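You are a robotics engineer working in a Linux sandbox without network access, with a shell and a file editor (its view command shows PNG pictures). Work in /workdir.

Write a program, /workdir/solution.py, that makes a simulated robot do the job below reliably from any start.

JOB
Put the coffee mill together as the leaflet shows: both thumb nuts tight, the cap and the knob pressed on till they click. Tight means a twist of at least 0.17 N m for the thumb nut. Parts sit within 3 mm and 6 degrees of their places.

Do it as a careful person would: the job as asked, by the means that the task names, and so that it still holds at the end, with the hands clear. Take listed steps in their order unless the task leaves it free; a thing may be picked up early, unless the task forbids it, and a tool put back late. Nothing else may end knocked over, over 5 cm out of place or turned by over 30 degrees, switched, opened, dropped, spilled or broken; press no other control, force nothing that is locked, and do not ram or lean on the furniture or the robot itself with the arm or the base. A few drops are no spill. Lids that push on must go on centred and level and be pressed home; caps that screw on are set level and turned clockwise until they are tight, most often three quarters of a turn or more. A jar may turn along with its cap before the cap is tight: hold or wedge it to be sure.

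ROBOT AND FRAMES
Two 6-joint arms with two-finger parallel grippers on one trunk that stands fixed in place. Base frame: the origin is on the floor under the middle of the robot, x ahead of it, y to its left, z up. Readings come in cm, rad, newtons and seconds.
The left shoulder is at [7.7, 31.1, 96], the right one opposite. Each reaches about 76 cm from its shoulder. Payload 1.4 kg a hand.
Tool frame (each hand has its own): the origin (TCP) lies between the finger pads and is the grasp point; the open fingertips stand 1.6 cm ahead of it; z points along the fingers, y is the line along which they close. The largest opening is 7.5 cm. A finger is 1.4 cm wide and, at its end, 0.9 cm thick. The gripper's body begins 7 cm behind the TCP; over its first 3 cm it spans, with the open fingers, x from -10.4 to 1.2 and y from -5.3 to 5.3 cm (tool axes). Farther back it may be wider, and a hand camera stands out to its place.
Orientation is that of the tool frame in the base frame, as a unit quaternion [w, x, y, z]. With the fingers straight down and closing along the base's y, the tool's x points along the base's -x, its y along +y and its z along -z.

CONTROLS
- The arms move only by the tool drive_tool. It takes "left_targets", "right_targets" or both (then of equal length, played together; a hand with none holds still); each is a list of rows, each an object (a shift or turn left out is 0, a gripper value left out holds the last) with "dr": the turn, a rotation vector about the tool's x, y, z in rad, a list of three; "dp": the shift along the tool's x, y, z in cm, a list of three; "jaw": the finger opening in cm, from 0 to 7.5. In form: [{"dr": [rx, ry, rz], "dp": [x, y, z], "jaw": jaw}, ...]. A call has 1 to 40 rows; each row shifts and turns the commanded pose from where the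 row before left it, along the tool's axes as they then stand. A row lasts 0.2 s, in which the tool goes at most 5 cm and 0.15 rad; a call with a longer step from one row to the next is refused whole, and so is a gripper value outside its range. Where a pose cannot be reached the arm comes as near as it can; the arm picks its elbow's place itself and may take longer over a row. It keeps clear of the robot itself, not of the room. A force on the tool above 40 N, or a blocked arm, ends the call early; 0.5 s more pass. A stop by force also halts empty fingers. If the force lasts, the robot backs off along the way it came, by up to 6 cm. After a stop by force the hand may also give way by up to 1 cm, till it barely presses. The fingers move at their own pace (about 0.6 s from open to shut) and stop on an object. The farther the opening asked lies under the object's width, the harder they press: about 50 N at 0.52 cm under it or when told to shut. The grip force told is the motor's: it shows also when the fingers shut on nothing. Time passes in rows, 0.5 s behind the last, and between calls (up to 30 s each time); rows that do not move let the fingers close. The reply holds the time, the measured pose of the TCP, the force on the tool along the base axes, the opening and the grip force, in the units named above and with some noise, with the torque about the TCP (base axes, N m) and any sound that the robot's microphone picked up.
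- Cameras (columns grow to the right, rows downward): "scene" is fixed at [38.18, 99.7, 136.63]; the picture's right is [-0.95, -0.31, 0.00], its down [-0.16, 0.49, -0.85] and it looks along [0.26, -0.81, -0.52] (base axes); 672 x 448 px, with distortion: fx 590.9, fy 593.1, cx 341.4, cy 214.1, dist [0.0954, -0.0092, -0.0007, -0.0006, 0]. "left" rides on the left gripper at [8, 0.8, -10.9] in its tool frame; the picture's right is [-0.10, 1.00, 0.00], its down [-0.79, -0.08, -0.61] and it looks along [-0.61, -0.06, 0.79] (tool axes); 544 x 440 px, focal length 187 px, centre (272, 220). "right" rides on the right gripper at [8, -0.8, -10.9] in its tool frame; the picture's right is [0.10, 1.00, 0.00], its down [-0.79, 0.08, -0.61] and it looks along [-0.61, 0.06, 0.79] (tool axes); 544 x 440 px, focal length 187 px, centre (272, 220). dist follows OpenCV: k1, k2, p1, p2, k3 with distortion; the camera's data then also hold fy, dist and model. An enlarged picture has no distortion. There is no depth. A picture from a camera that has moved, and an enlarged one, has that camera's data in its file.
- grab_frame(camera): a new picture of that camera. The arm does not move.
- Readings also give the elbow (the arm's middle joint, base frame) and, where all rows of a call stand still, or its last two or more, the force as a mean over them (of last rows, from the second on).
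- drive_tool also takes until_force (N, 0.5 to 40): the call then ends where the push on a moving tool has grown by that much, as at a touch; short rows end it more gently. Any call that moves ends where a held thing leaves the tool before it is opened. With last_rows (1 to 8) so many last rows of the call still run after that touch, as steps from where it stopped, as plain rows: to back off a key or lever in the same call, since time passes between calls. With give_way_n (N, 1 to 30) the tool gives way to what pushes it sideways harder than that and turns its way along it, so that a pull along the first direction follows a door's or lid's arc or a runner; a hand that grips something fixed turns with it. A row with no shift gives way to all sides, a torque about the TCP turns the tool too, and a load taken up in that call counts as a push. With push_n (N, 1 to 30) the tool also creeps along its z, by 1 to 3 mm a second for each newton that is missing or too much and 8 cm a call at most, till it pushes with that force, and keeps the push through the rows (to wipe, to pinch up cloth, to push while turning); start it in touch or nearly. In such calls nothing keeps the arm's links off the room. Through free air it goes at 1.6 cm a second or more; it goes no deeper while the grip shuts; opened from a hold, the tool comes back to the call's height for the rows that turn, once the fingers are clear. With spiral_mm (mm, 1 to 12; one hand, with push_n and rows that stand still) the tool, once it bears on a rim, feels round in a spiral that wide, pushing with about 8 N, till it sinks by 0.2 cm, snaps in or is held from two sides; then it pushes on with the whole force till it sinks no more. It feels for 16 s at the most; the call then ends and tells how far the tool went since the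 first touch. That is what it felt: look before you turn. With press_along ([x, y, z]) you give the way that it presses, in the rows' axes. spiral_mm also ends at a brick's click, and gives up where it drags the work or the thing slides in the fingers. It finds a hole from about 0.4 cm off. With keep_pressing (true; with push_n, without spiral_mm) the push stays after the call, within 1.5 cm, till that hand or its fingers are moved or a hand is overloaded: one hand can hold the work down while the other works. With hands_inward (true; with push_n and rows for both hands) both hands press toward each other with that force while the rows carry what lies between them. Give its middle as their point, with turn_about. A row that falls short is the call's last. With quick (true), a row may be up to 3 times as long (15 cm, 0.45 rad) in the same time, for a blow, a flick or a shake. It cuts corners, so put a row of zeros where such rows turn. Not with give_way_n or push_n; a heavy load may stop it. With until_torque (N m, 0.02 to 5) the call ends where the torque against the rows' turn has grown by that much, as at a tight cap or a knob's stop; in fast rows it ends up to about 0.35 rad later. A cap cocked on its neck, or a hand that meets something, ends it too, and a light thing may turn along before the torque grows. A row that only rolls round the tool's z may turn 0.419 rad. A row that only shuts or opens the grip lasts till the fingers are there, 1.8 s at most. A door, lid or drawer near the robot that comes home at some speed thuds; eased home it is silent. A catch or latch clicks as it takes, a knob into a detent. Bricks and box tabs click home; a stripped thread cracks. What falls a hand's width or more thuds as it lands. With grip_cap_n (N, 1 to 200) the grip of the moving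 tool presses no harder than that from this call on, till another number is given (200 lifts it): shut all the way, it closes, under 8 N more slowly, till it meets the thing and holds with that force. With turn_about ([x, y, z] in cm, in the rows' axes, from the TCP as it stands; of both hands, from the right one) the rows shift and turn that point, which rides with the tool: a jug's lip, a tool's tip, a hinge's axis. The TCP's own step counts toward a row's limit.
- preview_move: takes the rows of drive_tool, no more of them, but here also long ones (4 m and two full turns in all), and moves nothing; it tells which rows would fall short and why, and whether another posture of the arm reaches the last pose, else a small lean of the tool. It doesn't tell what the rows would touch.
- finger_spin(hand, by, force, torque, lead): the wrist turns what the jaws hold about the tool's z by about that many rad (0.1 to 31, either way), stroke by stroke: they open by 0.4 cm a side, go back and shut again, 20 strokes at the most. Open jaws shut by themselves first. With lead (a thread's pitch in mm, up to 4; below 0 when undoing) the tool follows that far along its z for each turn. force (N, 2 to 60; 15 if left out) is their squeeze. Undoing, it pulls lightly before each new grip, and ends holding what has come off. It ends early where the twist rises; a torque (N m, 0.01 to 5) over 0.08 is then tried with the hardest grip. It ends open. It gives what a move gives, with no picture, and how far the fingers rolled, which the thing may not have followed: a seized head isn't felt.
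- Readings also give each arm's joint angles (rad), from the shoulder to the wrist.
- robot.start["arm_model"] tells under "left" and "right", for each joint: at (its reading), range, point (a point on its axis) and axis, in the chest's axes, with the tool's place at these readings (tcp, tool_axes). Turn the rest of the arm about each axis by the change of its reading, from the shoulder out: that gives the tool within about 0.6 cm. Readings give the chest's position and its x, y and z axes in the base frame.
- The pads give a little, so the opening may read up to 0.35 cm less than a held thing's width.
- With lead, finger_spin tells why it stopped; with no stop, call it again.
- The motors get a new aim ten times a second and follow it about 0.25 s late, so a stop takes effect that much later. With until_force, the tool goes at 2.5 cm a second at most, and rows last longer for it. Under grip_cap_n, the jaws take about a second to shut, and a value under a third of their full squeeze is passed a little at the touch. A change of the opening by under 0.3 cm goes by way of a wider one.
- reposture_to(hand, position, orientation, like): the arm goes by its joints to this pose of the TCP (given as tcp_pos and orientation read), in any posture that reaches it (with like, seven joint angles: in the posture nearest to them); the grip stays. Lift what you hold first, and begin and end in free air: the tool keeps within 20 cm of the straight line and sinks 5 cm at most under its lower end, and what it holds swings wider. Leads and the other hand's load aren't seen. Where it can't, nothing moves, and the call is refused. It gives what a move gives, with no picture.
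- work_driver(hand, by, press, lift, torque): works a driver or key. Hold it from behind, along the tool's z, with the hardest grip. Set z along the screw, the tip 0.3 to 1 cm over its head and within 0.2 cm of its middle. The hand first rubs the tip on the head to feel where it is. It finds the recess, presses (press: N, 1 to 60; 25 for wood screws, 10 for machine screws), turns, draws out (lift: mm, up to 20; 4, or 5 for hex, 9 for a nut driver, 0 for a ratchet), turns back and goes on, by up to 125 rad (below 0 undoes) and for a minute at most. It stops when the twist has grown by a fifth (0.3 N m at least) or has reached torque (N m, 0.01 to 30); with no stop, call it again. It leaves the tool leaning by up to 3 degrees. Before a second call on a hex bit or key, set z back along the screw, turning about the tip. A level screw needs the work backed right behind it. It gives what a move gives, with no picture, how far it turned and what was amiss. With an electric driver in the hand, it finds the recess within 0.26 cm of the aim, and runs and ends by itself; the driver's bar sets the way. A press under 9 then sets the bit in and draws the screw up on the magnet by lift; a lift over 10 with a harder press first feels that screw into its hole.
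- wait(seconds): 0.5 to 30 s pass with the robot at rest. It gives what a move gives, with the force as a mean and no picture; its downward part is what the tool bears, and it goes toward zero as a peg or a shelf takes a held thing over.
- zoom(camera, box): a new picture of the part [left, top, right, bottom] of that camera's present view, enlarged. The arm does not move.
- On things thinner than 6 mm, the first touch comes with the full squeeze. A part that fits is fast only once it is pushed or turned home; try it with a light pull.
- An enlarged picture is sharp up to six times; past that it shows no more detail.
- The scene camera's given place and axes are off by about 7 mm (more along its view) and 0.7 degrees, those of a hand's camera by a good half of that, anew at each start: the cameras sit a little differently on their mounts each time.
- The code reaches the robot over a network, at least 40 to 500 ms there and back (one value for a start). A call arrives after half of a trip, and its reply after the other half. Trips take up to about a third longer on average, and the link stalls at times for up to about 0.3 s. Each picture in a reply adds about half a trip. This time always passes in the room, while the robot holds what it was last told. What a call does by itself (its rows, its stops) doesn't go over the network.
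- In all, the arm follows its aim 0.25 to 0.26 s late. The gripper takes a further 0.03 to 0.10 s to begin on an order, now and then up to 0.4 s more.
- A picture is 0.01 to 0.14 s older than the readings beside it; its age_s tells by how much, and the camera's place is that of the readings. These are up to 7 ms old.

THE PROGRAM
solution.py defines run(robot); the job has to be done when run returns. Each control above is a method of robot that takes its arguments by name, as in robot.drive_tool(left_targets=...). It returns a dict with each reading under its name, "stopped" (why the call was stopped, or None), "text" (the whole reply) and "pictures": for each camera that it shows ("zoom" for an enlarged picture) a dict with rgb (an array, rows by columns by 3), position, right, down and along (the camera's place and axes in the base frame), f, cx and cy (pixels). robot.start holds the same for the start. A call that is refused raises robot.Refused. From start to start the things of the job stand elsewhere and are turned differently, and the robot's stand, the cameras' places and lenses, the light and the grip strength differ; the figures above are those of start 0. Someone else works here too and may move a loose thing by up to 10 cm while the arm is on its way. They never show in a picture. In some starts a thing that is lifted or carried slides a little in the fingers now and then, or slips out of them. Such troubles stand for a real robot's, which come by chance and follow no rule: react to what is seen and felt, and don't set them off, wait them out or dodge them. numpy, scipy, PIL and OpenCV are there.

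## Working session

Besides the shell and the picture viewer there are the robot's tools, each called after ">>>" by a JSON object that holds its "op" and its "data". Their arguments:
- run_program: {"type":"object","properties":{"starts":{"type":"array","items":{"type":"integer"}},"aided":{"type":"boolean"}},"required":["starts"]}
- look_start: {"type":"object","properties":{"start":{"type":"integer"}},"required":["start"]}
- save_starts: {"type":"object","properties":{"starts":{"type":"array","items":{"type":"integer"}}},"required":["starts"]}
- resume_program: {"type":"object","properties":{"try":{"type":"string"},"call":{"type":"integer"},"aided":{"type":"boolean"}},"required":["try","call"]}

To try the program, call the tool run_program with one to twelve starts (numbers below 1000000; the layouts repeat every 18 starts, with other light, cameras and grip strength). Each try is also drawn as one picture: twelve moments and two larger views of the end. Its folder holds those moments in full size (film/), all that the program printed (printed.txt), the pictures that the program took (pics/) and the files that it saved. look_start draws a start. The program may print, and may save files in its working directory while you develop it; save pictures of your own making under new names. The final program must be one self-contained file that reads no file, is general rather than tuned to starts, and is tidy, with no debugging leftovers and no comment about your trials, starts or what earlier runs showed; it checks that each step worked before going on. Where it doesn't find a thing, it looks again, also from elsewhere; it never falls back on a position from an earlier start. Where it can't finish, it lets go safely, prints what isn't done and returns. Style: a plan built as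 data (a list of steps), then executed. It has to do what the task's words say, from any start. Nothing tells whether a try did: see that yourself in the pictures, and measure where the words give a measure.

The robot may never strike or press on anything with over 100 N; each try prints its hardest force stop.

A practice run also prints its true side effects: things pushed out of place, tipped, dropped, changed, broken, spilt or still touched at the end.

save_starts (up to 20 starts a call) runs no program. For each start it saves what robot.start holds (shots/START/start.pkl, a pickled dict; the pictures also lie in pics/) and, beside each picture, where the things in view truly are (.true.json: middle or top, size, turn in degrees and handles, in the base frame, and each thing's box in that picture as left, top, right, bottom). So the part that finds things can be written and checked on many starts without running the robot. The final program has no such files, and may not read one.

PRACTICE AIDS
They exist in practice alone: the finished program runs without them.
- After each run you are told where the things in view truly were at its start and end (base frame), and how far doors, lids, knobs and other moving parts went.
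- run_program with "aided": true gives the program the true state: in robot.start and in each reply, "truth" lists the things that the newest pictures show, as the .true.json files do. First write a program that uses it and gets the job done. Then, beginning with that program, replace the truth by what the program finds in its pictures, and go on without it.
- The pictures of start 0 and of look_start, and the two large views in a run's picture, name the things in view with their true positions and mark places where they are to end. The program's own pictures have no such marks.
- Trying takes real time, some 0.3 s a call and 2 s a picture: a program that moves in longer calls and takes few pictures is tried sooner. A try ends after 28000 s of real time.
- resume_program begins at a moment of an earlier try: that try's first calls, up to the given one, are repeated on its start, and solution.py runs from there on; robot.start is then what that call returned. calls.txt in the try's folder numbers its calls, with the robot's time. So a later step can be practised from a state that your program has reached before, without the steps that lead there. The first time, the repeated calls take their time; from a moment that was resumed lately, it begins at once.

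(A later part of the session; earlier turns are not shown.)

```bash
cd /workdir; cat src/c_parts.py src/d_arm.py
```

```text
# ---------------------------------------------------------------- what the things look like

TABLE = 74.0
TRAY_FLOOR = 0.5
MILL_TOP = 9.45
POCKET_FLOOR = 7.9
STUD_X, STUD_TOP = 6.0, 11.22
SPINDLE_COLLAR, SPINDLE_SHOULDER, SPINDLE_LENGTH = 1.7, 12.85, 13.8
CRANK_PIN_X, CRANK_BAR, CRANK_PIN_TOP = 7.15, 0.95, 2.75


def pin(radius, low, high):
    return lathe((radius, low), (radius, high - 0.11), (radius - 0.11, high), n=16)


def front_line(half_x, low, high, y):
    return np.array([[half_x, y, low], [-half_x, y, low], [-half_x, y, high], [half_x, y, high]])


def round_shape(profile, hole=None, crease=40):
    return Shape([lathe(*profile, n=32)], [circle(hole, profile[-1][1], 32)] if hole else [], crease * DEG)


def mill_shape():
    levels = ((7.5, 5.5, 1.0), (7.5, 5.5, MILL_TOP), (2.26, 2.26, MILL_TOP), (2.26, 2.26, POCKET_FLOOR))
    studs = [placed(pin(0.25, MILL_TOP, STUD_TOP), (x, 0, 0)) for x in (STUD_X, -STUD_X)]
    return Shape([block(8.5, 6.5, 0, 1.0, 1.2, 0.13), loft([rectangle(*level) for level in levels])] + studs,
                 [front_line(3.01, 1.3, 5.1, -5.5), front_line(3.53, 6.49, 8.53, -5.52), circle(0.46, POCKET_FLOOR, 20)])


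def drawer_shape():
    levels = ((2.87, 4.3, 0.02, 0.3), (2.87, 4.3, 3.55, 0.3), (2.51, 3.94, 3.55, 0.05), (2.51, 3.94, 0.4, 0.05))
    knob = lathe((0.7, -2.67), (0.9, -2.47), (0.9, -1.75), (0.49, -1.46), (0.49, -0.76), n=20)
    return Shape([placed(loft([rectangle(*level) for level in levels]), (0, 4.3, 0)),
                  placed(block(3.49, 0.38, 0, 4.3, 0.15, 0.14), (0, -0.38, 0)),
                  placed(knob, (0, 0, 2.16), rot([-math.pi / 2, 0, 0]))])


def spindle_shape():
    shaft = loft([rectangle(0.4, 0.4, 2.12), rectangle(0.4, 0.4, SPINDLE_SHOULDER - 0.11), rectangle(0.3, 0.3, SPINDLE_SHOULDER)])
    return Shape([shaft, pin(0.3, SPINDLE_SHOULDER, SPINDLE_LENGTH), lathe((0.8, SPINDLE_COLLAR), (0.8, 2.12), n=24),
                  lathe((0.3, 0), (0.41, 0.11), (0.41, SPINDLE_COLLAR), n=16)])


def cone_shape():
    profile = ((1.365, 0), (1.365, 0.1), (0.89, 2.47), (0.89, 3.47), (0.78, 3.58))
    return Shape([lathe(*profile, n=32)], [rectangle(0.425, 0.425, 3.58)], 50 * DEG)


def ring_shape():
    return Shape([block(2.2, 2.2, 0, 1.52, 0.16, 0.15),
                  lathe((2.15, 1.52), (2.15, 2.82), (2.0, 2.97), (1.59, 2.97), (1.59, 0.01), n=32)])


def hopper_shape():
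    cup = lathe((2.62, 0), (2.62, 1.65), (2.95, 3.3), (2.95, 5.49), (2.68, 5.49), (2.35, 0.5), n=32)
    return Shape([block(7.3, 1.1, 0, 0.34), cup], [circle(0.36, 0.34, 16) + [x, 0, 0] for x in (STUD_X, -STUD_X)])


def crank_shape():
    hub = lathe((1.0, 0), (1.08, 0.08), (1.08, 1.22), (1.0, 1.3), n=24)
    return Shape([hub, placed(block(3.63, 0.635, 0.35, CRANK_BAR, 0.3), (4.33, 0, 0)),
                  placed(pin(0.345, CRANK_BAR, CRANK_PIN_TOP), (CRANK_PIN_X, 0, 0))], [rectangle(0.42, 0.42, 1.3)], 60 * DEG)


def hand_shape(jaw):
    """Both fingers in the tool frame, at an opening."""
    levels = ((-6.6, 0.57, -7.9, 0.58, 2.68, 1.5), (-5.4, 0.57, -7.04, 0.58, 2.53, 1.5),
              (-1.06, 0.545, -3.01, 0.07, 0.74, 0.74), (1.6, 0.52, -0.65, 0.0, 0.285, 0.285))
    finger = np.array([[[near, inner, z], [near, outer, z], [far, far_outer, z], [far, inner, z]]
                       for z, near, far, inner, outer, far_outer in levels]) + [0, jaw / 2, 0]
    return Shape([loft(finger), loft((finger * [1, -1, 1])[:, ::-1])], crease=130 * DEG)


MILL = mill_shape()
TRAY = Shape([block(12.97, 16.02, 0, 0.93, 1.36, 0.11)])
TRAY_WALLS = Shape([block(13, 16, 0, TRAY_FLOOR)] + [placed(block(0.4, 16, 0, 0.93), (x, 0, 0)) for x in (12.6, -12.6)]
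                   + [placed(block(13, 0.4, 0, 0.93), (0, y, 0)) for y in (15.6, -15.6)])
SPINDLE_STAND = Shape([lathe((0.9, 0), (0.9, SPINDLE_COLLAR), n=24)])
CRANK_RESTS = Shape([placed(block(0.5, 1.6, -1.0, high), (x, 0, 0)) for x, high in ((0, 0), (6.5, 0.35))])
PALM = Shape([placed(block(4.9, 7.0, -10.0, -5.7), (-3.6, 0, 0)), placed(block(3.2, 3.2, -26.0, -10.0), (-4.4, 0, 0))])
HAND_BULK = Shape([placed(block(5.8, 5.4, -10.0, -6.3), (-4.6, 0, 0)), placed(block(3.6, 3.6, -27.0, -10.0), (-4.4, 0, 0)),
                   placed(block(4.2, 2.2, -14.0, -9.7), (5.4, 0, 0))])
ROBOT_BODY = Shape([block(17.0, 60, 0, 86)] + [placed(lathe((8, 86), (8, 99), n=16), (6, y, 0)) for y in (30, -30)])
FINGER_CORNER = np.array([0.4, 0.0, 1.6])       # the lowest point of a finger that leans forward
FINGER_NOSE = np.array([-0.65, 0.0, 1.6])       # and its foremost one


@dataclass(eq=False)
class Kind:
    """A sort of part. Its frame has the origin at its foot, on the axis along which it is fitted."""

    name: str
    shape: Shape
    period: int         # degrees of turn after which it looks the same; 0 if round
    colour: tuple       # log of red over green and of blue over green, in white light
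    grip: tuple         # where the fingers' lowest corners go
    width: float        # between the pads
    weight: float       # N
    headings: tuple = (0,)      # degrees, from which the hand may take it
    tilts: tuple = (20, 25, 30, 35, 40, 45, 50)
    count: int = 1

    def skin(self):
        return self.shape.skin(0.45)

    def hold(self, heading, tilt):
        """The tool's pose, in the part's frame, that grips it from a heading and at a tilt in degrees."""
        return finger_pose(FINGER_CORNER, self.grip - rot(UP * heading * DEG) @ [0.15, 0, 0], heading * DEG, tilt * DEG)

    def twins(self, T):
        """The poses that look the same as T."""
        return [T @ pose(turn=angle * DEG) for angle in range(0, 360, self.period or 15)]

    def colour_gap(self, hue):
        """The distance of a hue from the kind's, which may look paler or deeper by the light."""
        colour = np.array(self.colour, float)
        depth = np.clip(hue @ colour / (colour @ colour + 1e-9), 0.65, 1.6)
        return np.linalg.norm(hue - np.multiply.outer(depth, colour), axis=-1)


KINDS = {kind.name: kind for kind in (
    Kind("grounds cup", drawer_shape(), 360, (0.35, -0.72), (0, 2.3, 2.55), 5.74, 0.7, (90,), (45,)),
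    Kind("hopper", hopper_shape(), 180, (0.6, -0.6), (0, 0, 3.3), 5.9, 2.0, range(0, 180, 15), range(25, 61, 5)),
    Kind("crank", crank_shape(), 360, (0.06, -0.12), (0, 0, 0.2), 2.15, 0.7, (-28, -14, 0, 14, 28, 152, 166, 180, 194, 208)),
    Kind("spindle", spindle_shape(), 90, (0.05, -0.1), (0, 0, 6.5), 0.8, 0.65),
    Kind("ring burr", ring_shape(), 90, (0, -0.04), (0, 0, 1.9), 4.3, 1.9, range(0, 90, 15)),
    Kind("hopper cover", round_shape(((2.6, 0), (2.6, 0.58), (3.0, 0.58), (3.0, 0.88), (1.2, 1.0), (1.2, 2.08)), 0.6),
         0, (0.07, -0.12), (0, 0, 1.2), 2.4, 0.5),
    Kind("cone burr", cone_shape(), 90, (0.1, -0.2), (0, 0, 2.45), 1.78, 0.55, range(0, 90, 15)),
    Kind("setting ring", round_shape(((1.7, 0), (1.7, 1.05), (1.55, 1.2)), 0.6, 50), 0, (-0.53, -0.92), (0, 0, 0.25), 3.4, 0.2),
    Kind("crank knob", round_shape(((1.0, 0), (1.0, 0.8), (1.4, 1.6), (1.4, 2.8), (1.155, 3.3), (0.6, 3.55)), crease=70),
         0, (1.0, -0.15), (0, 0, 1.45), 2.8, 0.15),
    Kind("thumb nut", round_shape(((0.85, 0), (0.85, 0.56), (1.175, 0.56), (1.175, 1.59)), 0.32),
         0, (0.14, -0.7), (0, 0, 0.5), 2.35, 0.35, count=2),
    Kind("coil spring", round_shape(((0.72, 0), (0.82, 0.1), (0.82, 2.2), (0.74, 2.3)), 0.65, 60),
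         0, (0.07, -0.1), (0, 0, 0.5), 1.65, 0.0),
    Kind("spindle cap", round_shape(((0.9, 0), (0.9, 1.19), (0.7, 1.56))), 0, (0.15, -0.75), (0, 0, 0.3), 1.8, 0.2),
)}


# ---------------------------------------------------------------- the arms

JOINTS = [0, 1, 3, 4, 5, 6]
TRAIL = np.array([0.28, 0.82, 0.61, 0.55, 0.38, 0.38]) * DEG   # by friction, each joint stays this far behind its aim
SCATTER = np.array([0.08, 0.2, 0.2, 0.2, 0.15, 0.15]) * DEG     # and comes to rest about this far off
STIFFNESS = np.array([80.0, 80.0, 80.0, 10.0, 10.0, 10.0])      # N m per rad
ELBOW_STRAIGHT = 0.24
OPEN = 7.5


class Trouble(Exception):
    """A step did not go as planned."""


class Slipped(Trouble):
    """What the fingers held has left them."""


def gap_between(T, target, point=None):
    """The shift of a point riding on T and the turn, both in base axes, that bring T to the target."""
    point = T[:3, 3] if point is None else point
    return np.r_[apply(target @ inv(T), point) - point, rotvec(target[:3, :3] @ T[:3, :3].T)]


def blend(a, b, share):
    gap = share * gap_between(a, b)
    return pose(a[:3, 3] + gap[:3], rot(gap[3:]) @ a[:3, :3])


def size_of(gap, lever=20.0):
    return max(norm(gap[:3]), lever * norm(gap[3:]))


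class Linkage:
    """The arm's kinematics as its motors tell them."""

    def __init__(self, model, chest):
        self.zero = np.array(model["at"])[JOINTS]
        self.limits = np.array(model["range"])[JOINTS].T
        self.limits[0, 2] = ELBOW_STRAIGHT + 0.15
        self.pivots = np.array(model["point"])[JOINTS] + chest
        self.axes = np.array([unit(model["axis"][k]) for k in JOINTS])
        self.tool = pose(np.add(model["tcp"], chest), Rotation.from_matrix(np.transpose(model["tool_axes"])).as_matrix())

    def unfold(self, q):
        """The tool's pose, and the pivots and axes of the joints."""
        T, pivots, axes = np.eye(4), [], []
        for pivot, axis, angle in zip(self.pivots, self.axes, q - self.zero):
            pivots.append(T[:3, :3] @ pivot + T[:3, 3])
            axes.append(T[:3, :3] @ axis)
            R = rot(axis * angle)
            T = T @ pose(pivot - R @ pivot, R)
        return T @ self.tool, np.array(pivots), np.array(axes)

    def forward(self, q):
        """The tool's pose, and its Jacobian about the TCP in base axes."""
        T, pivots, axes = self.unfold(q)
        return T, np.c_[np.cross(axes, T[:3, 3] - pivots), axes].T

    def skeleton(self, q):
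        """Points along the middle of the forearm, the hand and its camera."""
        T, pivots, _ = self.unfold(q)
        hand = apply(T, [(-4.4, 0, z) for z in (-24, -19, -14, -9)] + [(-1, 0, -3), (1, 0, -11), (6, 0, -12)])
        return np.vstack([np.linspace(pivots[2], pivots[3], 7), hand])

    def ease(self, q):
        """The least angle that a joint has left before its limit."""
        return float(min((q - self.limits[0]).min(), (self.limits[1] - q).min()))


class Calibration:
    """Learns from pictures how the tool's true pose differs from the one that the motors tell.

    A Kalman filter over the arm's footing, its joints' offsets and play, the tool's seat, and a local rest that fades.
    """

    PIVOT = np.array([45.0, 0.0, 85.0])
    LOCAL = np.r_[[0.12] * 3, [0.17 * DEG] * 3]

    def __init__(self, linkage):
        self.linkage = linkage
        self.state = np.zeros(30)
        self.covariance = np.diag(np.r_[2, 2, 1, np.array([0.7, 1.2, 3, 0.5, 1, 1.5, 2.3, 1.5, 2.8]) * DEG,
                                        np.array([0.05, 0.15, 0.1, 0.1, 0.05, 0.05]) * DEG,
                                        [0.25] * 3, [0.4 * DEG] * 3, self.LOCAL] ** 2)

    def predict(self, q, slack=0.0):
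        footing, offsets, play, seat, local = self.state.reshape(5, 6)
        T, J = self.linkage.forward(q + offsets + play * slack)
        T = shifted(turned(T @ from_twist(seat), footing[3:], self.PIVOT), footing[:3] + local[:3])
        return turned(T, local[3:], T[:3, 3]), J

    def features(self, q, slack):
        """How the tool's pose, along its own axes, depends on the state."""
        T, J = self.predict(q, slack)
        footing, back = np.eye(6), np.kron(np.eye(2), T[:3, :3].T)
        footing[:3, 3:] = np.cross(np.eye(3), T[:3, 3] - self.PIVOT).T
        return np.hstack([back @ footing, back @ J, back @ (J * slack), np.eye(6), back])

    def doubt(self, q, slack):
        F = self.features(q, slack)
        return F @ self.covariance @ F.T + np.linalg.inv(spread(0.02, 0.04))

    def fade(self, distance):
        keep = np.r_[np.ones(24), np.full(6, math.exp(-distance / 25))]
        self.state *= keep
        self.covariance = self.covariance * np.outer(keep, keep) + np.diag((1 - keep ** 2) * np.r_[np.zeros(24), self.LOCAL] ** 2)

    def learn(self, q, slack, seen, covariance):
        doubt = self.doubt(q, slack)
        gain = self.covariance @ self.features(q, slack).T @ np.linalg.inv(doubt)
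        self.covariance = self.covariance - gain @ (doubt - covariance) @ gain.T
        for _ in range(2):
            self.state += gain @ to_twist(inv(self.predict(q, slack)[0]) @ seen)


class Arm:
    """One arm with its hand and camera. All poses that it takes and tells are true ones, not those of the motors."""

    def __init__(self, robot, side):
        self.robot, self.side, self.other, self.held = robot, side, None, None
        start = robot.start
        self.linkage = Linkage(start["arm_model"][side], np.array(start["chest position"]))
        self.calibration = Calibration(self.linkage)
        self.base = self.linkage.pivots[0]
        self.tool = Body(side + " tool")
        self.fingers = Body(side + " fingers", parent=self.tool)
        self.palm = Body(side + " palm", PALM, parent=self.tool)
        self.q = self.aim = np.array(start[side + "_joint angles"])[JOINTS]
        self.sag, self.trail, self.jaw = np.zeros(6), TRAIL.copy(), None
        self.take(start)
        self.aim = self.q.copy()
        view = start["pictures"][side]
        axes = Rotation.from_matrix(np.c_[view["right"], view["down"], view["along"]]).as_matrix()
        self.camera = Body(side + " camera", None, inv(self.linkage.forward(self.q)[0]) @ pose(view["position"], axes), self.tool)
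        self.lens = Picture(view, self.camera)

    def take(self, reply):
        q = np.array(reply[self.side + "_joint angles"])[JOINTS]
        T, J = self.linkage.forward(q)
        q = q + J[:3].T @ np.linalg.solve(J[:3] @ J[:3].T + 200 * np.eye(3), reply[self.side + "_tcp_pos"] - T[:3, 3])
        self.calibration.fade(size_of(J @ (q - self.q)))
        self.q = q
        self.force = np.array(reply[self.side + "_wrist_force"])
        self.torque = np.array(reply[self.side + "_ft_torque"])
        jaw = float(np.clip(reply[self.side + "_grip_width"], 0, OPEN))
        if self.jaw is None or abs(jaw - self.jaw) > 0.06:
            self.jaw, self.fingers.shape = jaw, hand_shape(jaw)
        self.tool.T = self.calibration.predict(q, self.slack)[0]

    @property
    def T(self):
        return self.tool.T

    @property
    def lag(self):
        """How far the joints are behind their aims, beyond what the load explains."""
        return self.aim - self.q - self.give(self.q)

    @property
    def slack(self):
        return np.clip(self.lag / self.trail, -1, 1)

    @property
    def strained(self):
        """Whether some joint is farther behind its aim than friction explains."""
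        return bool((np.abs(self.lag) > self.trail + np.array([0.6, 1.0, 1.1, 1.4, 1.0, 1.0]) * DEG).any())

    def azimuth(self, point):
        return math.atan2(point[1] - self.base[1], point[0] - self.base[0])

    def gap_to_other(self, q, other_q=None):
        """Roughly the room between this arm at these joint angles and the other one."""
        theirs = self.other.linkage.skeleton(self.other.q if other_q is None else other_q)
        return float(np.linalg.norm(self.linkage.skeleton(q)[:, None] - theirs, axis=2).min()) - 10

    def prior(self):
        return self.calibration.predict(self.q, self.slack)[0], np.linalg.inv(self.calibration.doubt(self.q, self.slack))

    def learn(self, fit):
        self.calibration.learn(self.q, self.slack, self.T, np.linalg.inv(fit.information(self.tool)))
        self.tool.T = self.calibration.predict(self.q, self.slack)[0]

    def joints_for(self, target, q=None):
        """The joint angles that put the tool at the target, or None."""
        q = np.array([-self.azimuth(target[:3, 3]), 0.6, 1.3, 0.7, 1.57, 0]) if q is None else q
        weights, last = np.array([1, 1, 1, 20, 20, 20.0]), np.inf
        for _ in range(30):
            T, J = self.calibration.predict(q)
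            gap, J = weights * gap_between(T, target), weights[:, None] * J
            if norm(gap) < 0.005:
                return q
            if norm(gap) > 0.995 * last:
                break
            last = norm(gap)
            change = np.linalg.solve(J.T @ J + 0.2 * np.eye(6), J.T @ gap)
            q = np.clip(q + change * min(1, 0.5 / np.abs(change).max()), *self.linkage.limits)
        return None

    def jacobian(self, point=None):
        J = self.calibration.predict(self.q)[1]
        if point is not None:
            J[:3] += np.cross(J[3:].T, point - self.T[:3, 3]).T
        return J

    def play(self, aims, jaw=None, jaw_first=False, **options):
        """Gives the motors these joint aims, one a row, and the fingers an opening: meanwhile, or first."""
        rows = [{"dp": [0, 0, 0]}] if jaw_first or not aims else []
        before, here = self.aim, self.linkage.forward(self.aim)[0]
        for aim in aims:
            there, first = self.linkage.forward(aim)[0], here
            count = int(size_of(gap_between(here, there), 33) / 4.8) + 1
            for k in range(count):
                step = blend(first, there, (k + 1) / count)
                twist = to_twist(inv(here) @ step)
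                rows.append({"dp": twist[:3].tolist(), "dr": twist[3:].tolist()})
                here = step
            self.aim = aim
        if jaw is not None:
            rows[0]["jaw"] = float(np.clip(jaw, 0, OPEN))
        for first in range(0, len(rows), 40):
            try:
                reply = self.robot.drive_tool(**{self.side + "_targets": rows[first:first + 40]}, **options)
            except self.robot.Refused as refusal:
                self.aim = before
                raise Trouble(f"a move of the {self.side} arm was refused: {refusal}") from refusal
            self.take(reply)
            self.other.take(reply)
            stop = reply["stopped"] or next((line for line in reply["text"].splitlines() if "out of reach" in line), "")
            if stop:
                self.aim = self.q.copy()
            if "left the tool" in stop or (self.held and self.jaw < 0.35 * self.held.kind.width):
                raise Slipped(f"the part slipped out of the {self.side} hand")
            if stop:
                raise Trouble(f"the {self.side} arm stopped: {stop}")
        return reply

    def follow(self, poses, jaw=None, free=True, push=(0, 0, 0), **options):
        """Passes through the poses, aiming ahead of each joint by what holds it back.

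        free: it touches nothing, so that its lag tells its friction; push: a force (N, base axes) that it is to exert.
        """
        aims, q, mark, way, lead = [], self.q, self.q, np.zeros(6), self.slack
        for target in poses:
            q = self.joints_for(target, q)
            if q is None:
                raise Trouble(f"the {self.side} arm does not reach that far")
            moved = np.abs(q - mark) > 0.6 * SCATTER
            way, mark = np.where(moved, np.sign(q - mark), way), np.where(moved, q, mark)
            aims.append(q + self.give(q, push) + np.where(way, way, lead) * self.trail)
        reply = self.play(aims, jaw, **options)
        if free:
            surprise = np.clip(np.abs(way) * self.lag - way * self.trail, -2 * SCATTER, 2 * SCATTER)
            self.sag += 0.07 * surprise
            self.trail = np.clip(self.trail + 0.05 * way * surprise, 0.6 * TRAIL, 1.6 * TRAIL)
        return reply

    def give(self, q, push=(0, 0, 0)):
        """How far the soft joints give way when the fingertips bear their load and exert a force."""
        force = np.add(push, UP * (self.held.kind.weight if self.held else 0.0))
        if not force.any():
            return self.sag
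        T, J = self.calibration.predict(q)
        return self.sag + J.T @ np.r_[force, np.cross(T[:3, :3] @ (0, 0, 1.0), force)] / 100 / STIFFNESS

    def twist(self, point):
        """The torque (N m) on the tool about the vertical through a point."""
        return float(self.torque[2] + np.cross(self.T[:3, 3] - point, self.force)[2] / 100)

    def relax(self):
        """Stops pushing."""
        self.play([self.q + self.give(self.q)])

    def move(self, *waypoints, step=3.0, jaw=None, free=True):
        """Straight from waypoint to waypoint, by about a step (cm) a row, easing in and out."""
        poses = []
        for a, b in zip((self.T,) + waypoints, waypoints):
            count = int(1.3 * size_of(gap_between(a, b)) / step) + 1
            shares = np.arange(1, count + 1) / count
            poses += [blend(a, b, share) for share in shares - 0.6 * np.sin(2 * math.pi * shares) / (2 * math.pi)]
        return self.follow(poses, jaw, free)

    def settle(self, target, side, ahead, turn, point, way=UP, tries=8):
        """Nudges the fewest joints till a point on the tool is at its target.

        It may stay off by side across the way and by ahead along it (cm), and by a turn (degrees).
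        """
        riding, weights = apply(inv(self.T), point), np.eye(6) / (turn * DEG)
        weights[:3, :3] = np.eye(3) / side + np.outer(way, way) * (1 / ahead - 1 / side)
        for attempt in range(tries + 1):
            point = apply(self.T, riding)
            gap = weights @ gap_between(self.T, target, point)
            if max(norm(gap[:3] - way * (gap[:3] @ way)), abs(gap[:3] @ way), norm(gap[3:])) < 1:
                return True
            if attempt == tries or (attempt and self.strained):
                return False
            J = weights @ self.jacobian(point)
            noise, options = ((J * SCATTER) ** 2).sum(0), []
            for chosen in np.array(list(itertools.product((False, True), repeat=6))[1:]):
                change = np.zeros(6)
                change[chosen] = np.linalg.solve(J[:, chosen].T @ J[:, chosen] + np.eye(chosen.sum()) * 100, J[:, chosen].T @ gap)
                options.append((norm(gap - J @ change) ** 2 + 0.5 * noise[chosen].sum() + 0.03 * chosen.sum(), change))
            self.nudge(min(options, key=lambda option: option[0])[1])

    def nudge(self, change):
        """Moves some joints by small angles and leaves the others stuck where they are."""
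        way = np.sign(change)
        lead = np.clip(way * self.lag, 0.85 * self.trail, self.trail + 3 * SCATTER)
        return self.play([np.where(way, self.q + self.give(self.q) + change + way * lead, self.aim)])

    def open(self, width=OPEN):
        self.play([], width)

    def shut(self, force):
        self.play([], 0, grip_cap_n=force)
        return self.jaw

    def picture(self, point=None, radius=0.0):
        """The camera's whole view, or an enlargement of what lies within a radius of a point."""
        if point is None:
            return Picture(self.robot.grab_frame(camera=self.side)["pictures"][self.side], self.camera)
        local, size = apply(inv(self.camera.world), point), self.lens.size
        half = size / 2 * np.clip(2 * self.lens.f * radius / max(local[2], 1.0) / size[1], 1 / 6, 1)
        middle = np.clip(self.lens.pixels(local), half, size - half)
        reply = self.robot.zoom(camera=self.side, box=np.r_[middle - half, middle + half].tolist())
        return Picture(reply["pictures"]["zoom"], self.camera)
```

```bash
cd /workdir; cat src/e_search.py src/f_bench.py src/g_room.py
```

```text
# ---------------------------------------------------------------- finding things in a picture

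def level_grid(middle, radius, step):
    a = np.arange(-radius, radius + 1e-6, step)
    return np.stack(np.meshgrid(a, a, [0.0]), -1).reshape(-1, 3) + middle


def standing(shift, turn):
    """What is known of a thing that stands level on a known surface."""
    return spread([shift, shift, 0.04], [0.1, 0.1, turn])


def hues(colours):
    return np.log((colours[..., [0, 2]] + 4) / (colours[..., 1:2] + 4))


def search(picture, shape, spots, turns, slack, others=(), keep=6):
    """The poses, among all spots and turns, at which the shape's edges find most support; the best first."""
    probe, found = Body("probe", shape), []
    cells = np.unique(np.floor((spots - spots.min(0)) / 14), axis=0, return_inverse=True)[1].ravel() if len(spots) else []
    for cell in set(cells):
        group = spots[cells == cell]
        middle = group[np.argmin(np.linalg.norm(group - group.mean(0), axis=1))]
        for turn in turns:
            probe.T = pose(middle - turn @ shape.middle * [1, 1, 0], turn)
            outline = Outline(picture, probe, others, 70)
            if len(outline) > 12:
                scores = outline.scores(group - middle, slack)
                for _ in range(3):
                    best = np.argmax(scores)
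                    found.append((scores[best], shifted(probe.T, group[best] - middle)))
                    scores[np.linalg.norm(group - group[best], axis=1) < 3 * slack] = 0
    chosen = []
    for _, T in sorted(found, key=lambda entry: -entry[0]):
        if len(chosen) < keep and all(size_of(gap_between(T, other), shape.reach) > 4 * slack for other in chosen):
            chosen.append(T)
    return chosen


def yaws(middle, span, step):
    """Turns about the vertical, in degrees."""
    return [rot(UP * angle * DEG) for angle in np.arange(middle - span / 2, middle + span / 2, step)]


def colour_gap(picture, part, others):
    """How far the colour seen on a part is from that of its kind."""
    points = apply(part.world, part.kind.skin)
    for other in [part] + [o for o in others if o is not part]:
        back = inv(other.world)
        points = points[~other.shape.hides(apply(back, picture.camera.place), apply(back, points))]
    uv = picture.project(points)
    uv = uv[picture.inside(uv)]
    if len(uv) < 5:
        return math.inf
    return part.kind.colour_gap(np.median(hues(picture.read(picture.smooth, uv[None])[0]), axis=0))


# ---------------------------------------------------------------- what is known about the work bench

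GOOD_MATCH, FAIR_MATCH = 0.68, 0.55
COLOUR_TOLERANCE = 0.45


class Part(Body):
    def __init__(self, kind, T):
        super().__init__(kind.name, kind.shape, T)
        self.kind = kind
        self.seat = None    # the seat that it is in, or on its way into


class Bench:
    """The mill, the trays and the parts, as the hand cameras have seen them."""

    def __init__(self, robot):
        self.left, self.right = self.arms = Arm(robot, "left"), Arm(robot, "right")
        self.left.other, self.right.other = self.right, self.left
        self.mill, self.trays, self.parts, self.stands = None, [], [], []

    @property
    def solids(self):
        return [self.mill] * bool(self.mill) + self.parts + self.stands

    @property
    def screens(self):
        """Everything that may hide something from a camera."""
        return self.solids + [body for arm in self.arms for body in (arm.fingers, arm.palm)]

    def on_floor(self, spots):
        """The spots moved up or down on to the tray or table beneath them."""
        spots = np.array(spots, float).reshape(-1, 3)
        spots[:, 2] = TABLE
        for tray in self.trays:
            spots[(np.abs(apply(inv(tray.world), spots)) < TRAY.high)[:, :2].all(1), 2] += TRAY_FLOOR
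        return spots

    def beside_mill(self, arm):
        return self.mill.place + (0, math.copysign(27, arm.base[1]), 0)

    def place_camera(self, arm):
        """Finds from the sight of its own fingers where a camera sits on its hand."""
        picture, nominal = arm.picture(apply(arm.T, (0, 0, -1.0)), 4.6), arm.camera.T
        shifts = np.vstack([level_grid(UP * z, 1.2, 0.15) for z in np.arange(-1.6, 1.7, 0.2)])
        scores = Outline(picture, arm.fingers, [arm.palm], 120).scores(shifts @ arm.T[:3, :3].T, 0.1)
        arm.camera.T = shifted(nominal, -shifts[np.argmax(scores)])
        fit = Fit([(picture, arm.fingers)], {arm.camera: (nominal, spread([0.4, 0.4, 0.6], 0.3))}, [arm.palm])
        if fit.match(arm.fingers) < FAIR_MATCH:
            arm.camera.T = nominal
            raise Trouble(f"the {arm.side} camera does not make out its fingers")

    def find_mill(self, arm):
        """Searches the whole view for the mill. The first sight of it fixes the frame for both arms."""
        picture, prior, screens = arm.picture(), arm.prior(), [arm.fingers, arm.palm]
        spots = level_grid((arm.base[0] + 48, 0, TABLE), 36, 0.6)
        spots = spots[picture.inside(picture.project(spots), 30) & (np.abs(spots[:, 0] - arm.base[0] - 48) < 22)]
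        probe, results = Body("mill", MILL), []
        for probe.T in search(picture, MILL, spots, yaws(-90, 110, 8), 0.7, screens, 8):
            priors = {arm.tool: prior, probe: (probe.T, spread([5, 5, 0.01], [0.01, 0.01, 10]))}
            for width in (1.6, 0.5):
                fit = Fit([(picture, probe)], priors, screens, width)
            results.append((fit.match(probe), probe.T, arm.T))
            arm.tool.T = prior[0]
        match, found, tool = max(results, key=lambda result: result[0], default=(0, None, None))
        if match < 0.62:
            raise Trouble("the mill is not to be seen")
        self.mill = self.mill or Body("mill", MILL, pose(found[:3, 3], yaw_of(found)))
        arm.tool.T = self.mill.T @ inv(found) @ tool
        arm.learn(Fit([(picture, self.mill), (arm.picture(self.mill.place + 5 * UP, 10), self.mill)], {arm.tool: prior}, screens))

    def orient(self, arm):
        """Takes a picture and learns from the mill and the trays in it where the hand truly is."""
        picture, prior = arm.picture(), arm.prior()
        marks, doubt = [self.mill] + self.trays, np.linalg.inv(prior[1])
        width = float(np.clip(2 * math.sqrt(doubt[:3, :3].trace() + 400 * doubt[3:, 3:].trace()), 0.5, 2.0))
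        rng, best = np.random.default_rng(0), None
        for attempt in range(12):
            arm.tool.T = prior[0] @ from_twist(bool(attempt) * 1.5 * rng.multivariate_normal(np.zeros(6), doubt))
            for band in [width + 0.1 * attempt] + [0.4] * (width > 0.9 or attempt > 0):
                fit = Fit([(picture, mark) for mark in marks], {arm.tool: prior}, self.screens, band)
            worst = min([fit.match(mark) for mark in marks if sum(map(len, fit.support.get(mark, []))) > 100], default=1)
            score = fit.match(*marks) - max(0.0, FAIR_MATCH - worst)
            if best is None or score > best[0]:
                best = score, fit, arm.T
            if score > GOOD_MATCH:
                break
        score, fit, arm.tool.T = best
        if score < 0.5:
            arm.tool.T = prior[0]
            raise Trouble(f"the {arm.side} camera does not make out the mill and the trays")
        arm.learn(fit)
        return picture

    def find_tray(self, arm):
        """Searches the arm's side of the mill for a tray."""
        picture = self.orient(arm)
        spots = level_grid(self.beside_mill(arm), 12, 0.5)
        spots = spots[picture.inside(picture.project(spots), 80)]
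        tray, results = Body("tray", TRAY), []
        for tray.T in search(picture, TRAY, spots, yaws(-90, 70, 2.5), 0.5, self.screens, 5):
            for width in (1.2, 0.4):
                fit = Fit([(picture, tray), (picture, self.mill)],
                          {arm.tool: arm.prior(), tray: (tray.T, spread([2, 2, 0.01], [0.01, 0.01, 5]))}, self.screens, width)
            results.append((fit.match(tray), tray.T))
            arm.tool.T = arm.prior()[0]
        match, tray.T = max(results, key=lambda result: result[0], default=(0, None))
        if match < 0.62:
            raise Trouble(f"no tray is to be seen on the {arm.side}")
        tray.T = pose((*tray.place[:2], TABLE), yaw_of(tray.T))
        self.trays.append(tray)
        return tray

    def fit_standing(self, part, pictures, width):
        """Fits a part that stands upright; tells how well its edges and its colour agree."""
        prior = part.T, standing(0.6, 10 if part.kind.period else 0.01)
        fit = Fit([(picture, part) for picture in pictures], {part: prior}, self.screens, width)
        return fit.match(part) - max(0.0, colour_gap(pictures[-1], part, self.screens) - COLOUR_TOLERANCE)

    def find_part(self, arm, kind, picture, middle, radius):
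        """Searches round a place for an upright part not yet known, and checks it in an enlarged picture."""
        shape = kind.shape
        slack = 0.3 if kind.period > 90 else 0.17
        spots = self.on_floor(level_grid(middle, radius, 1.3 * slack))
        if kind.name == "crank":
            spots = np.vstack([spots, spots + UP])
        uv = picture.project(spots + UP * shape.middle[2])
        keep = picture.inside(uv, 5)
        keep &= kind.colour_gap(hues(picture.smooth[tuple(np.clip(uv, 0, picture.size - 1).astype(int).T[::-1])])) < 1.5 * COLOUR_TOLERANCE
        keep &= picture.near_edge(uv, 0.6 * min(shape.high - shape.low) * picture.f / norm(middle - picture.camera.place))
        for body in self.solids:
            keep &= body.shape.distance(apply(inv(body.world), spots + 0.3 * UP)) > 0.5
        step = min(kind.period, 1.6 * slack / shape.reach / DEG) if kind.period else 1
        turns = yaws(0, kind.period, step) if kind.name not in ("spindle", "cone burr") and kind.period else [np.eye(3)]
        candidates = [Part(kind, T) for T in search(picture, shape, spots[keep], turns, slack, self.screens)]
        scores = [self.fit_standing(part, [picture], 2 * slack) for part in candidates]
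        for score, part in sorted(zip(scores, candidates), key=lambda entry: -entry[0])[:3]:
            if score > 0.5 and self.examine(arm, part) > FAIR_MATCH:
                self.add(part)
                return part
        return None

    def add(self, part):
        """Notes a part, and with the first sight of the spindle or the crank what it rests on."""
        self.parts.append(part)
        shape = {"spindle": SPINDLE_STAND, "crank": CRANK_RESTS}.get(part.name)
        if shape and not any(stand.shape is shape for stand in self.stands):
            self.stands.append(Body("stand", shape, part.T))

    def examine(self, arm, part, width=0.3):
        """Fits a standing part to an enlarged picture of it."""
        shape = part.shape
        picture = arm.picture(apply(part.world, shape.middle), shape.reach + 0.6)
        first, results = part.T, []
        for angle in (0, 30, -30) if part.name in ("spindle", "cone burr") else (0,):
            part.T = first @ pose(turn=angle * DEG)
            results.append((self.fit_standing(part, [picture], width), part.T))
        score, T = max(results, key=lambda result: result[0])
        part.T = min(part.kind.twins(T), key=lambda twin: abs(wrap(yaw_of(twin) - yaw_of(first))))
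        return score


# ---------------------------------------------------------------- keeping clear of things

@functools.lru_cache(maxsize=None)
def hand_points(jaw):
    """Points on the outside of a hand, with the straight lines that span the hollow front edges of its fingers."""
    spans = [np.linspace((-0.65, side * (jaw / 2 + 0.2), 1.6), (-10.4, side * (jaw / 2 + 1), -5.7), 20) for side in (1, -1)]
    return np.vstack([hand_shape(jaw).skin(0.5), HAND_BULK.skin(1.3), *spans])


def backed(tool, distance):
    return tool @ pose((0, 0, -distance))


def between(a, b, spacing):
    count = int(size_of(gap_between(a, b)) / spacing) + 1
    return [blend(a, b, (k + 1) / count) for k in range(count)]


def shortest_path(nodes, linked):
    """The poses that lead from the first node to the second one in few and short legs, or None."""
    length = np.array([[size_of(gap_between(a, b)) for b in nodes] for a in nodes])
    heap, reached = [(0.0, 0.0, [0])], set()
    while heap:
        _, cost, path = heapq.heappop(heap)
        last = path[-1]
        if last in reached or (len(path) > 1 and not linked(nodes[path[-2]], nodes[last])):
            continue
        if last == 1:
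            return [nodes[k] for k in path[1:]]
        reached.add(last)
        for k in set(range(len(nodes))) - reached:
            total = cost + length[last, k] + 4
            heapq.heappush(heap, (total + length[k, 1] + 4 * (k != 1), total, path + [k]))
    return None


@dataclass
class Grasp:
    """A way to take a part from one pose to another."""

    arm: Arm
    score: float
    hold: np.ndarray    # the tool in the part's frame
    source: np.ndarray  # the part's poses, of all that look the same
    goal: np.ndarray


class Planner(Bench):
    """Chooses grasps and ways for the hands."""

    berth = 8.0     # the room that the arms keep between them

    def obstacles(self, *skipped):
        walls = [Body("tray", TRAY_WALLS, tray.T) for tray in self.trays] + [Body("robot", ROBOT_BODY)]
        return [body for body in self.solids + walls if body not in skipped]

    @staticmethod
    def room(points, poses, obstacles):
        """For the table and each obstacle, and for each pose, how far the points stay from it, up to 3 cm."""
        cloud = np.stack([apply(T, points) for T in poses])
        low, high = cloud.min(1), cloud.max(1)
        room = np.full((len(obstacles) + 1, len(poses)), 3.0)
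        room[-1] = np.minimum(low[:, 2] - TABLE, 3)
        for row, body in zip(room, obstacles):
            corners = apply(body.world, list(itertools.product(*zip(body.shape.low, body.shape.high))))
            near, far, back = corners.min(0) - 3, corners.max(0) + 3, inv(body.world)
            for k in np.flatnonzero((high > near).all(1) & (low < far).all(1)):
                close = cloud[k][((cloud[k] > near) & (cloud[k] < far)).all(1)]
                row[k] = body.shape.distance(apply(back, close)).min(initial=3.0)
        return room

    def comfort(self, arm, poses, jaw, obstacles):
        """How well the arm can work at all of these tool poses; -inf if it cannot."""
        aside = wrap(heading_of(poses[0]) - arm.azimuth(poses[0][:3, 3]))
        q, ease = None, 0.45
        for T in poses:
            q = arm.joints_for(T, q) if abs(aside) < 85 * DEG else None
            if q is None:
                return -math.inf
            ease = min(ease, arm.linkage.ease(q))
        room = self.room(hand_points(round(min(jaw, OPEN), 1)), poses, obstacles).min(1)
        if room.min() < 0.1 or ease < 0.08:
            return -math.inf
        return 3 * ease - 0.4 * aside ** 2 - (np.maximum(1.2 - room, 0) ** 2).sum()

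    def ways_to_hold(self, arm, part, T, lift):
        """For each way of holding a part that is at T and comes or goes by lift: the comfort and the best pose like T."""
        kind, obstacles, ways = part.kind, self.obstacles(part), {}
        for heading, tilt in itertools.product(kind.headings, kind.tilts):
            hold = kind.hold(heading, tilt)
            options = [(self.comfort(arm, [twin @ hold, shifted(twin @ hold, lift), backed(twin @ hold, 4)], kind.width + 2, obstacles),
                        twin) for twin in kind.twins(T)]
            best = max(options, key=lambda option: option[0])
            if best[0] > -math.inf:
                ways[heading, tilt] = best
        return ways

    def stroke(self, arm, part, tilt, jaw):
        """The widest range of headings, from high to low, through which a hand can swing round a part."""
        hold, obstacles, middle = part.kind.hold(0, tilt), self.obstacles(part), arm.azimuth(part.place)
        best, run, q = [], [], None
        for heading in middle + np.arange(76, -77, -4) * DEG:
            tool = pose(part.place, heading) @ hold
            q = arm.joints_for(tool, q)
            fits = q is not None and arm.linkage.ease(q) > 0.15 and self.room(hand_points(jaw), [tool], obstacles).min() > 0.45
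            run = run + [heading] if fits else []
            best = max(best, run, key=len)
        return (best[0], best[-1]) if best else (middle, middle)

    @staticmethod
    def best_grasp(arm, kind, sources, goals):
        grasps = [Grasp(arm, sources[way][0] + goals[way][0] - 3 * ((way[1] - 33) * DEG) ** 2, kind.hold(*way),
                        sources[way][1], goals[way][1]) for way in sources if way in goals]
        return max(grasps, key=lambda grasp: grasp.score, default=None)

    def free_spots(self, part):
        """Places on the trays with room for the part and a hand, those that suit both arms first."""
        spots = np.vstack([apply(tray.T, level_grid(UP * TRAY_FLOOR, 15, 1.5)) for tray in self.trays])
        size = min(part.shape.reach, 4.0)
        room = np.min([body.shape.distance(apply(inv(body.world), spots)) - 3 for body in self.solids if body is not part], axis=0)
        inner = np.max([(TRAY.high - np.abs(apply(inv(tray.T), spots)))[:, :2].min(1) - 1.5 for tray in self.trays], axis=0)
        spots = spots[np.minimum(room, inner) > size]
        far = np.max([np.linalg.norm((spots - arm.base)[:, :2], axis=1) for arm in self.arms], axis=0)
        chosen = []
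        for spot in spots[np.argsort(far)]:
            if all(norm(spot - other) > 3.5 for other in chosen):
                chosen.append(spot)
        return chosen

    def route(self, arm, goal, jaw):
        """Waypoints that take the hand and its load to the goal, with more room the farther they are from both ends."""
        points, other = hand_points(round(jaw, 1)), arm.other
        if arm.held:
            points = np.vstack([points, apply(arm.held.T, arm.held.kind.skin)])
        obstacles = self.obstacles(arm.held) + [other.fingers, Body("hand", HAND_BULK, other.T)]
        apart = min(arm.gap_to_other(arm.q) - 0.5, self.berth - 2)
        ends = [(T[:3, 3], self.room(points, [T], obstacles).min()) for T in (arm.T, goal)]

        def passable(poses, growth):
            places = np.array([T[:3, 3] for T in poses])
            wanted = np.min([room - 0.1 + growth * np.linalg.norm(places - end, axis=1) for end, room in ends], axis=0)
            if (self.room(points, poses, obstacles).min(0) < np.minimum(wanted, 1.3 + 4 * growth)).any():
                return False
            q = None
            return all((q := arm.joints_for(T, q)) is not None and arm.gap_to_other(q) > apart for T in poses[::-3])

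        stops = [shifted(T, rise * UP + pull * unit((arm.base - T[:3, 3]) * [1, 1, 0]))
                 for T in (arm.T, goal) for rise in (0, 4, 9, 15, 22) for pull in (0, 7, 15) if rise or pull]
        stops += [backed(T, back) for T in (arm.T, goal) for back in (5, 10)]
        for growth in (0.3, 0.1, 0.0):
            nodes = [arm.T, goal] + [T for T in stops if passable([T], growth)]
            path = shortest_path(nodes, lambda a, b: passable(between(a, b, 1.5), growth))
            if path:
                return path
        raise Trouble(f"the {arm.side} hand finds no free way")

    def make_way(self, arm, poses):
        """Rests the other hand if it is near where this one is to go."""
        joints = [arm.joints_for(T) for T in poses]
        if any(q is not None and arm.gap_to_other(q) < self.berth for q in joints):
            self.rest(arm.other)

    def travel(self, arm, goal, jaw=None):
        self.make_way(arm, between(arm.T, goal, 8))
        arm.move(*self.route(arm, goal, max(arm.jaw, jaw or 0)), jaw=jaw)

    @staticmethod
    def viewpoint(arm, middle, heading, distance, height, tilt):
        """The tool pose that has the camera at a level distance from a place and a height over the table."""
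        eye = np.r_[middle[:2] - distance * np.array([math.cos(heading), math.sin(heading)]), TABLE + height]
        return finger_pose(arm.camera.T[:3, 3], eye, heading, tilt * DEG)

    def rest(self, arm):
        """Takes a hand out of the way, to its own side."""
        goal = tool_pose((30, 1.4 * arm.base[1], 100), 0, 20 * DEG)
        if size_of(gap_between(arm.T, goal)) > 4:
            arm.move(*self.route(arm, goal, arm.jaw))

    def watch(self, arm, work):
        """Puts a hand where its camera sees the top of the mill from the side, clear of the other hand's work poses."""
        side, middle = np.sign(arm.base[1]), self.mill.place
        busy = [q for T in [arm.other.T] + work if (q := arm.other.joints_for(T)) is not None]
        for aside, distance in itertools.product((25, 15, 5, -5, -15, -25), (35, 41, 47)):
            goal = self.viewpoint(arm, middle, arm.azimuth(middle) - side * aside * DEG, distance, 27, 40)
            if self.comfort(arm, [goal], OPEN, self.obstacles()) > -1 and \
                    all(arm.gap_to_other(arm.joints_for(goal), q) > self.berth + 1 for q in busy):
                if size_of(gap_between(arm.T, goal)) > 4:
                    arm.move(*self.route(arm, goal, OPEN), jaw=OPEN)
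                    self.orient(arm)
                    arm.learn(Fit([(arm.picture(middle + 6 * UP, 10), self.mill)], {arm.tool: arm.prior()}, self.screens))
                return
        self.rest(arm)
```

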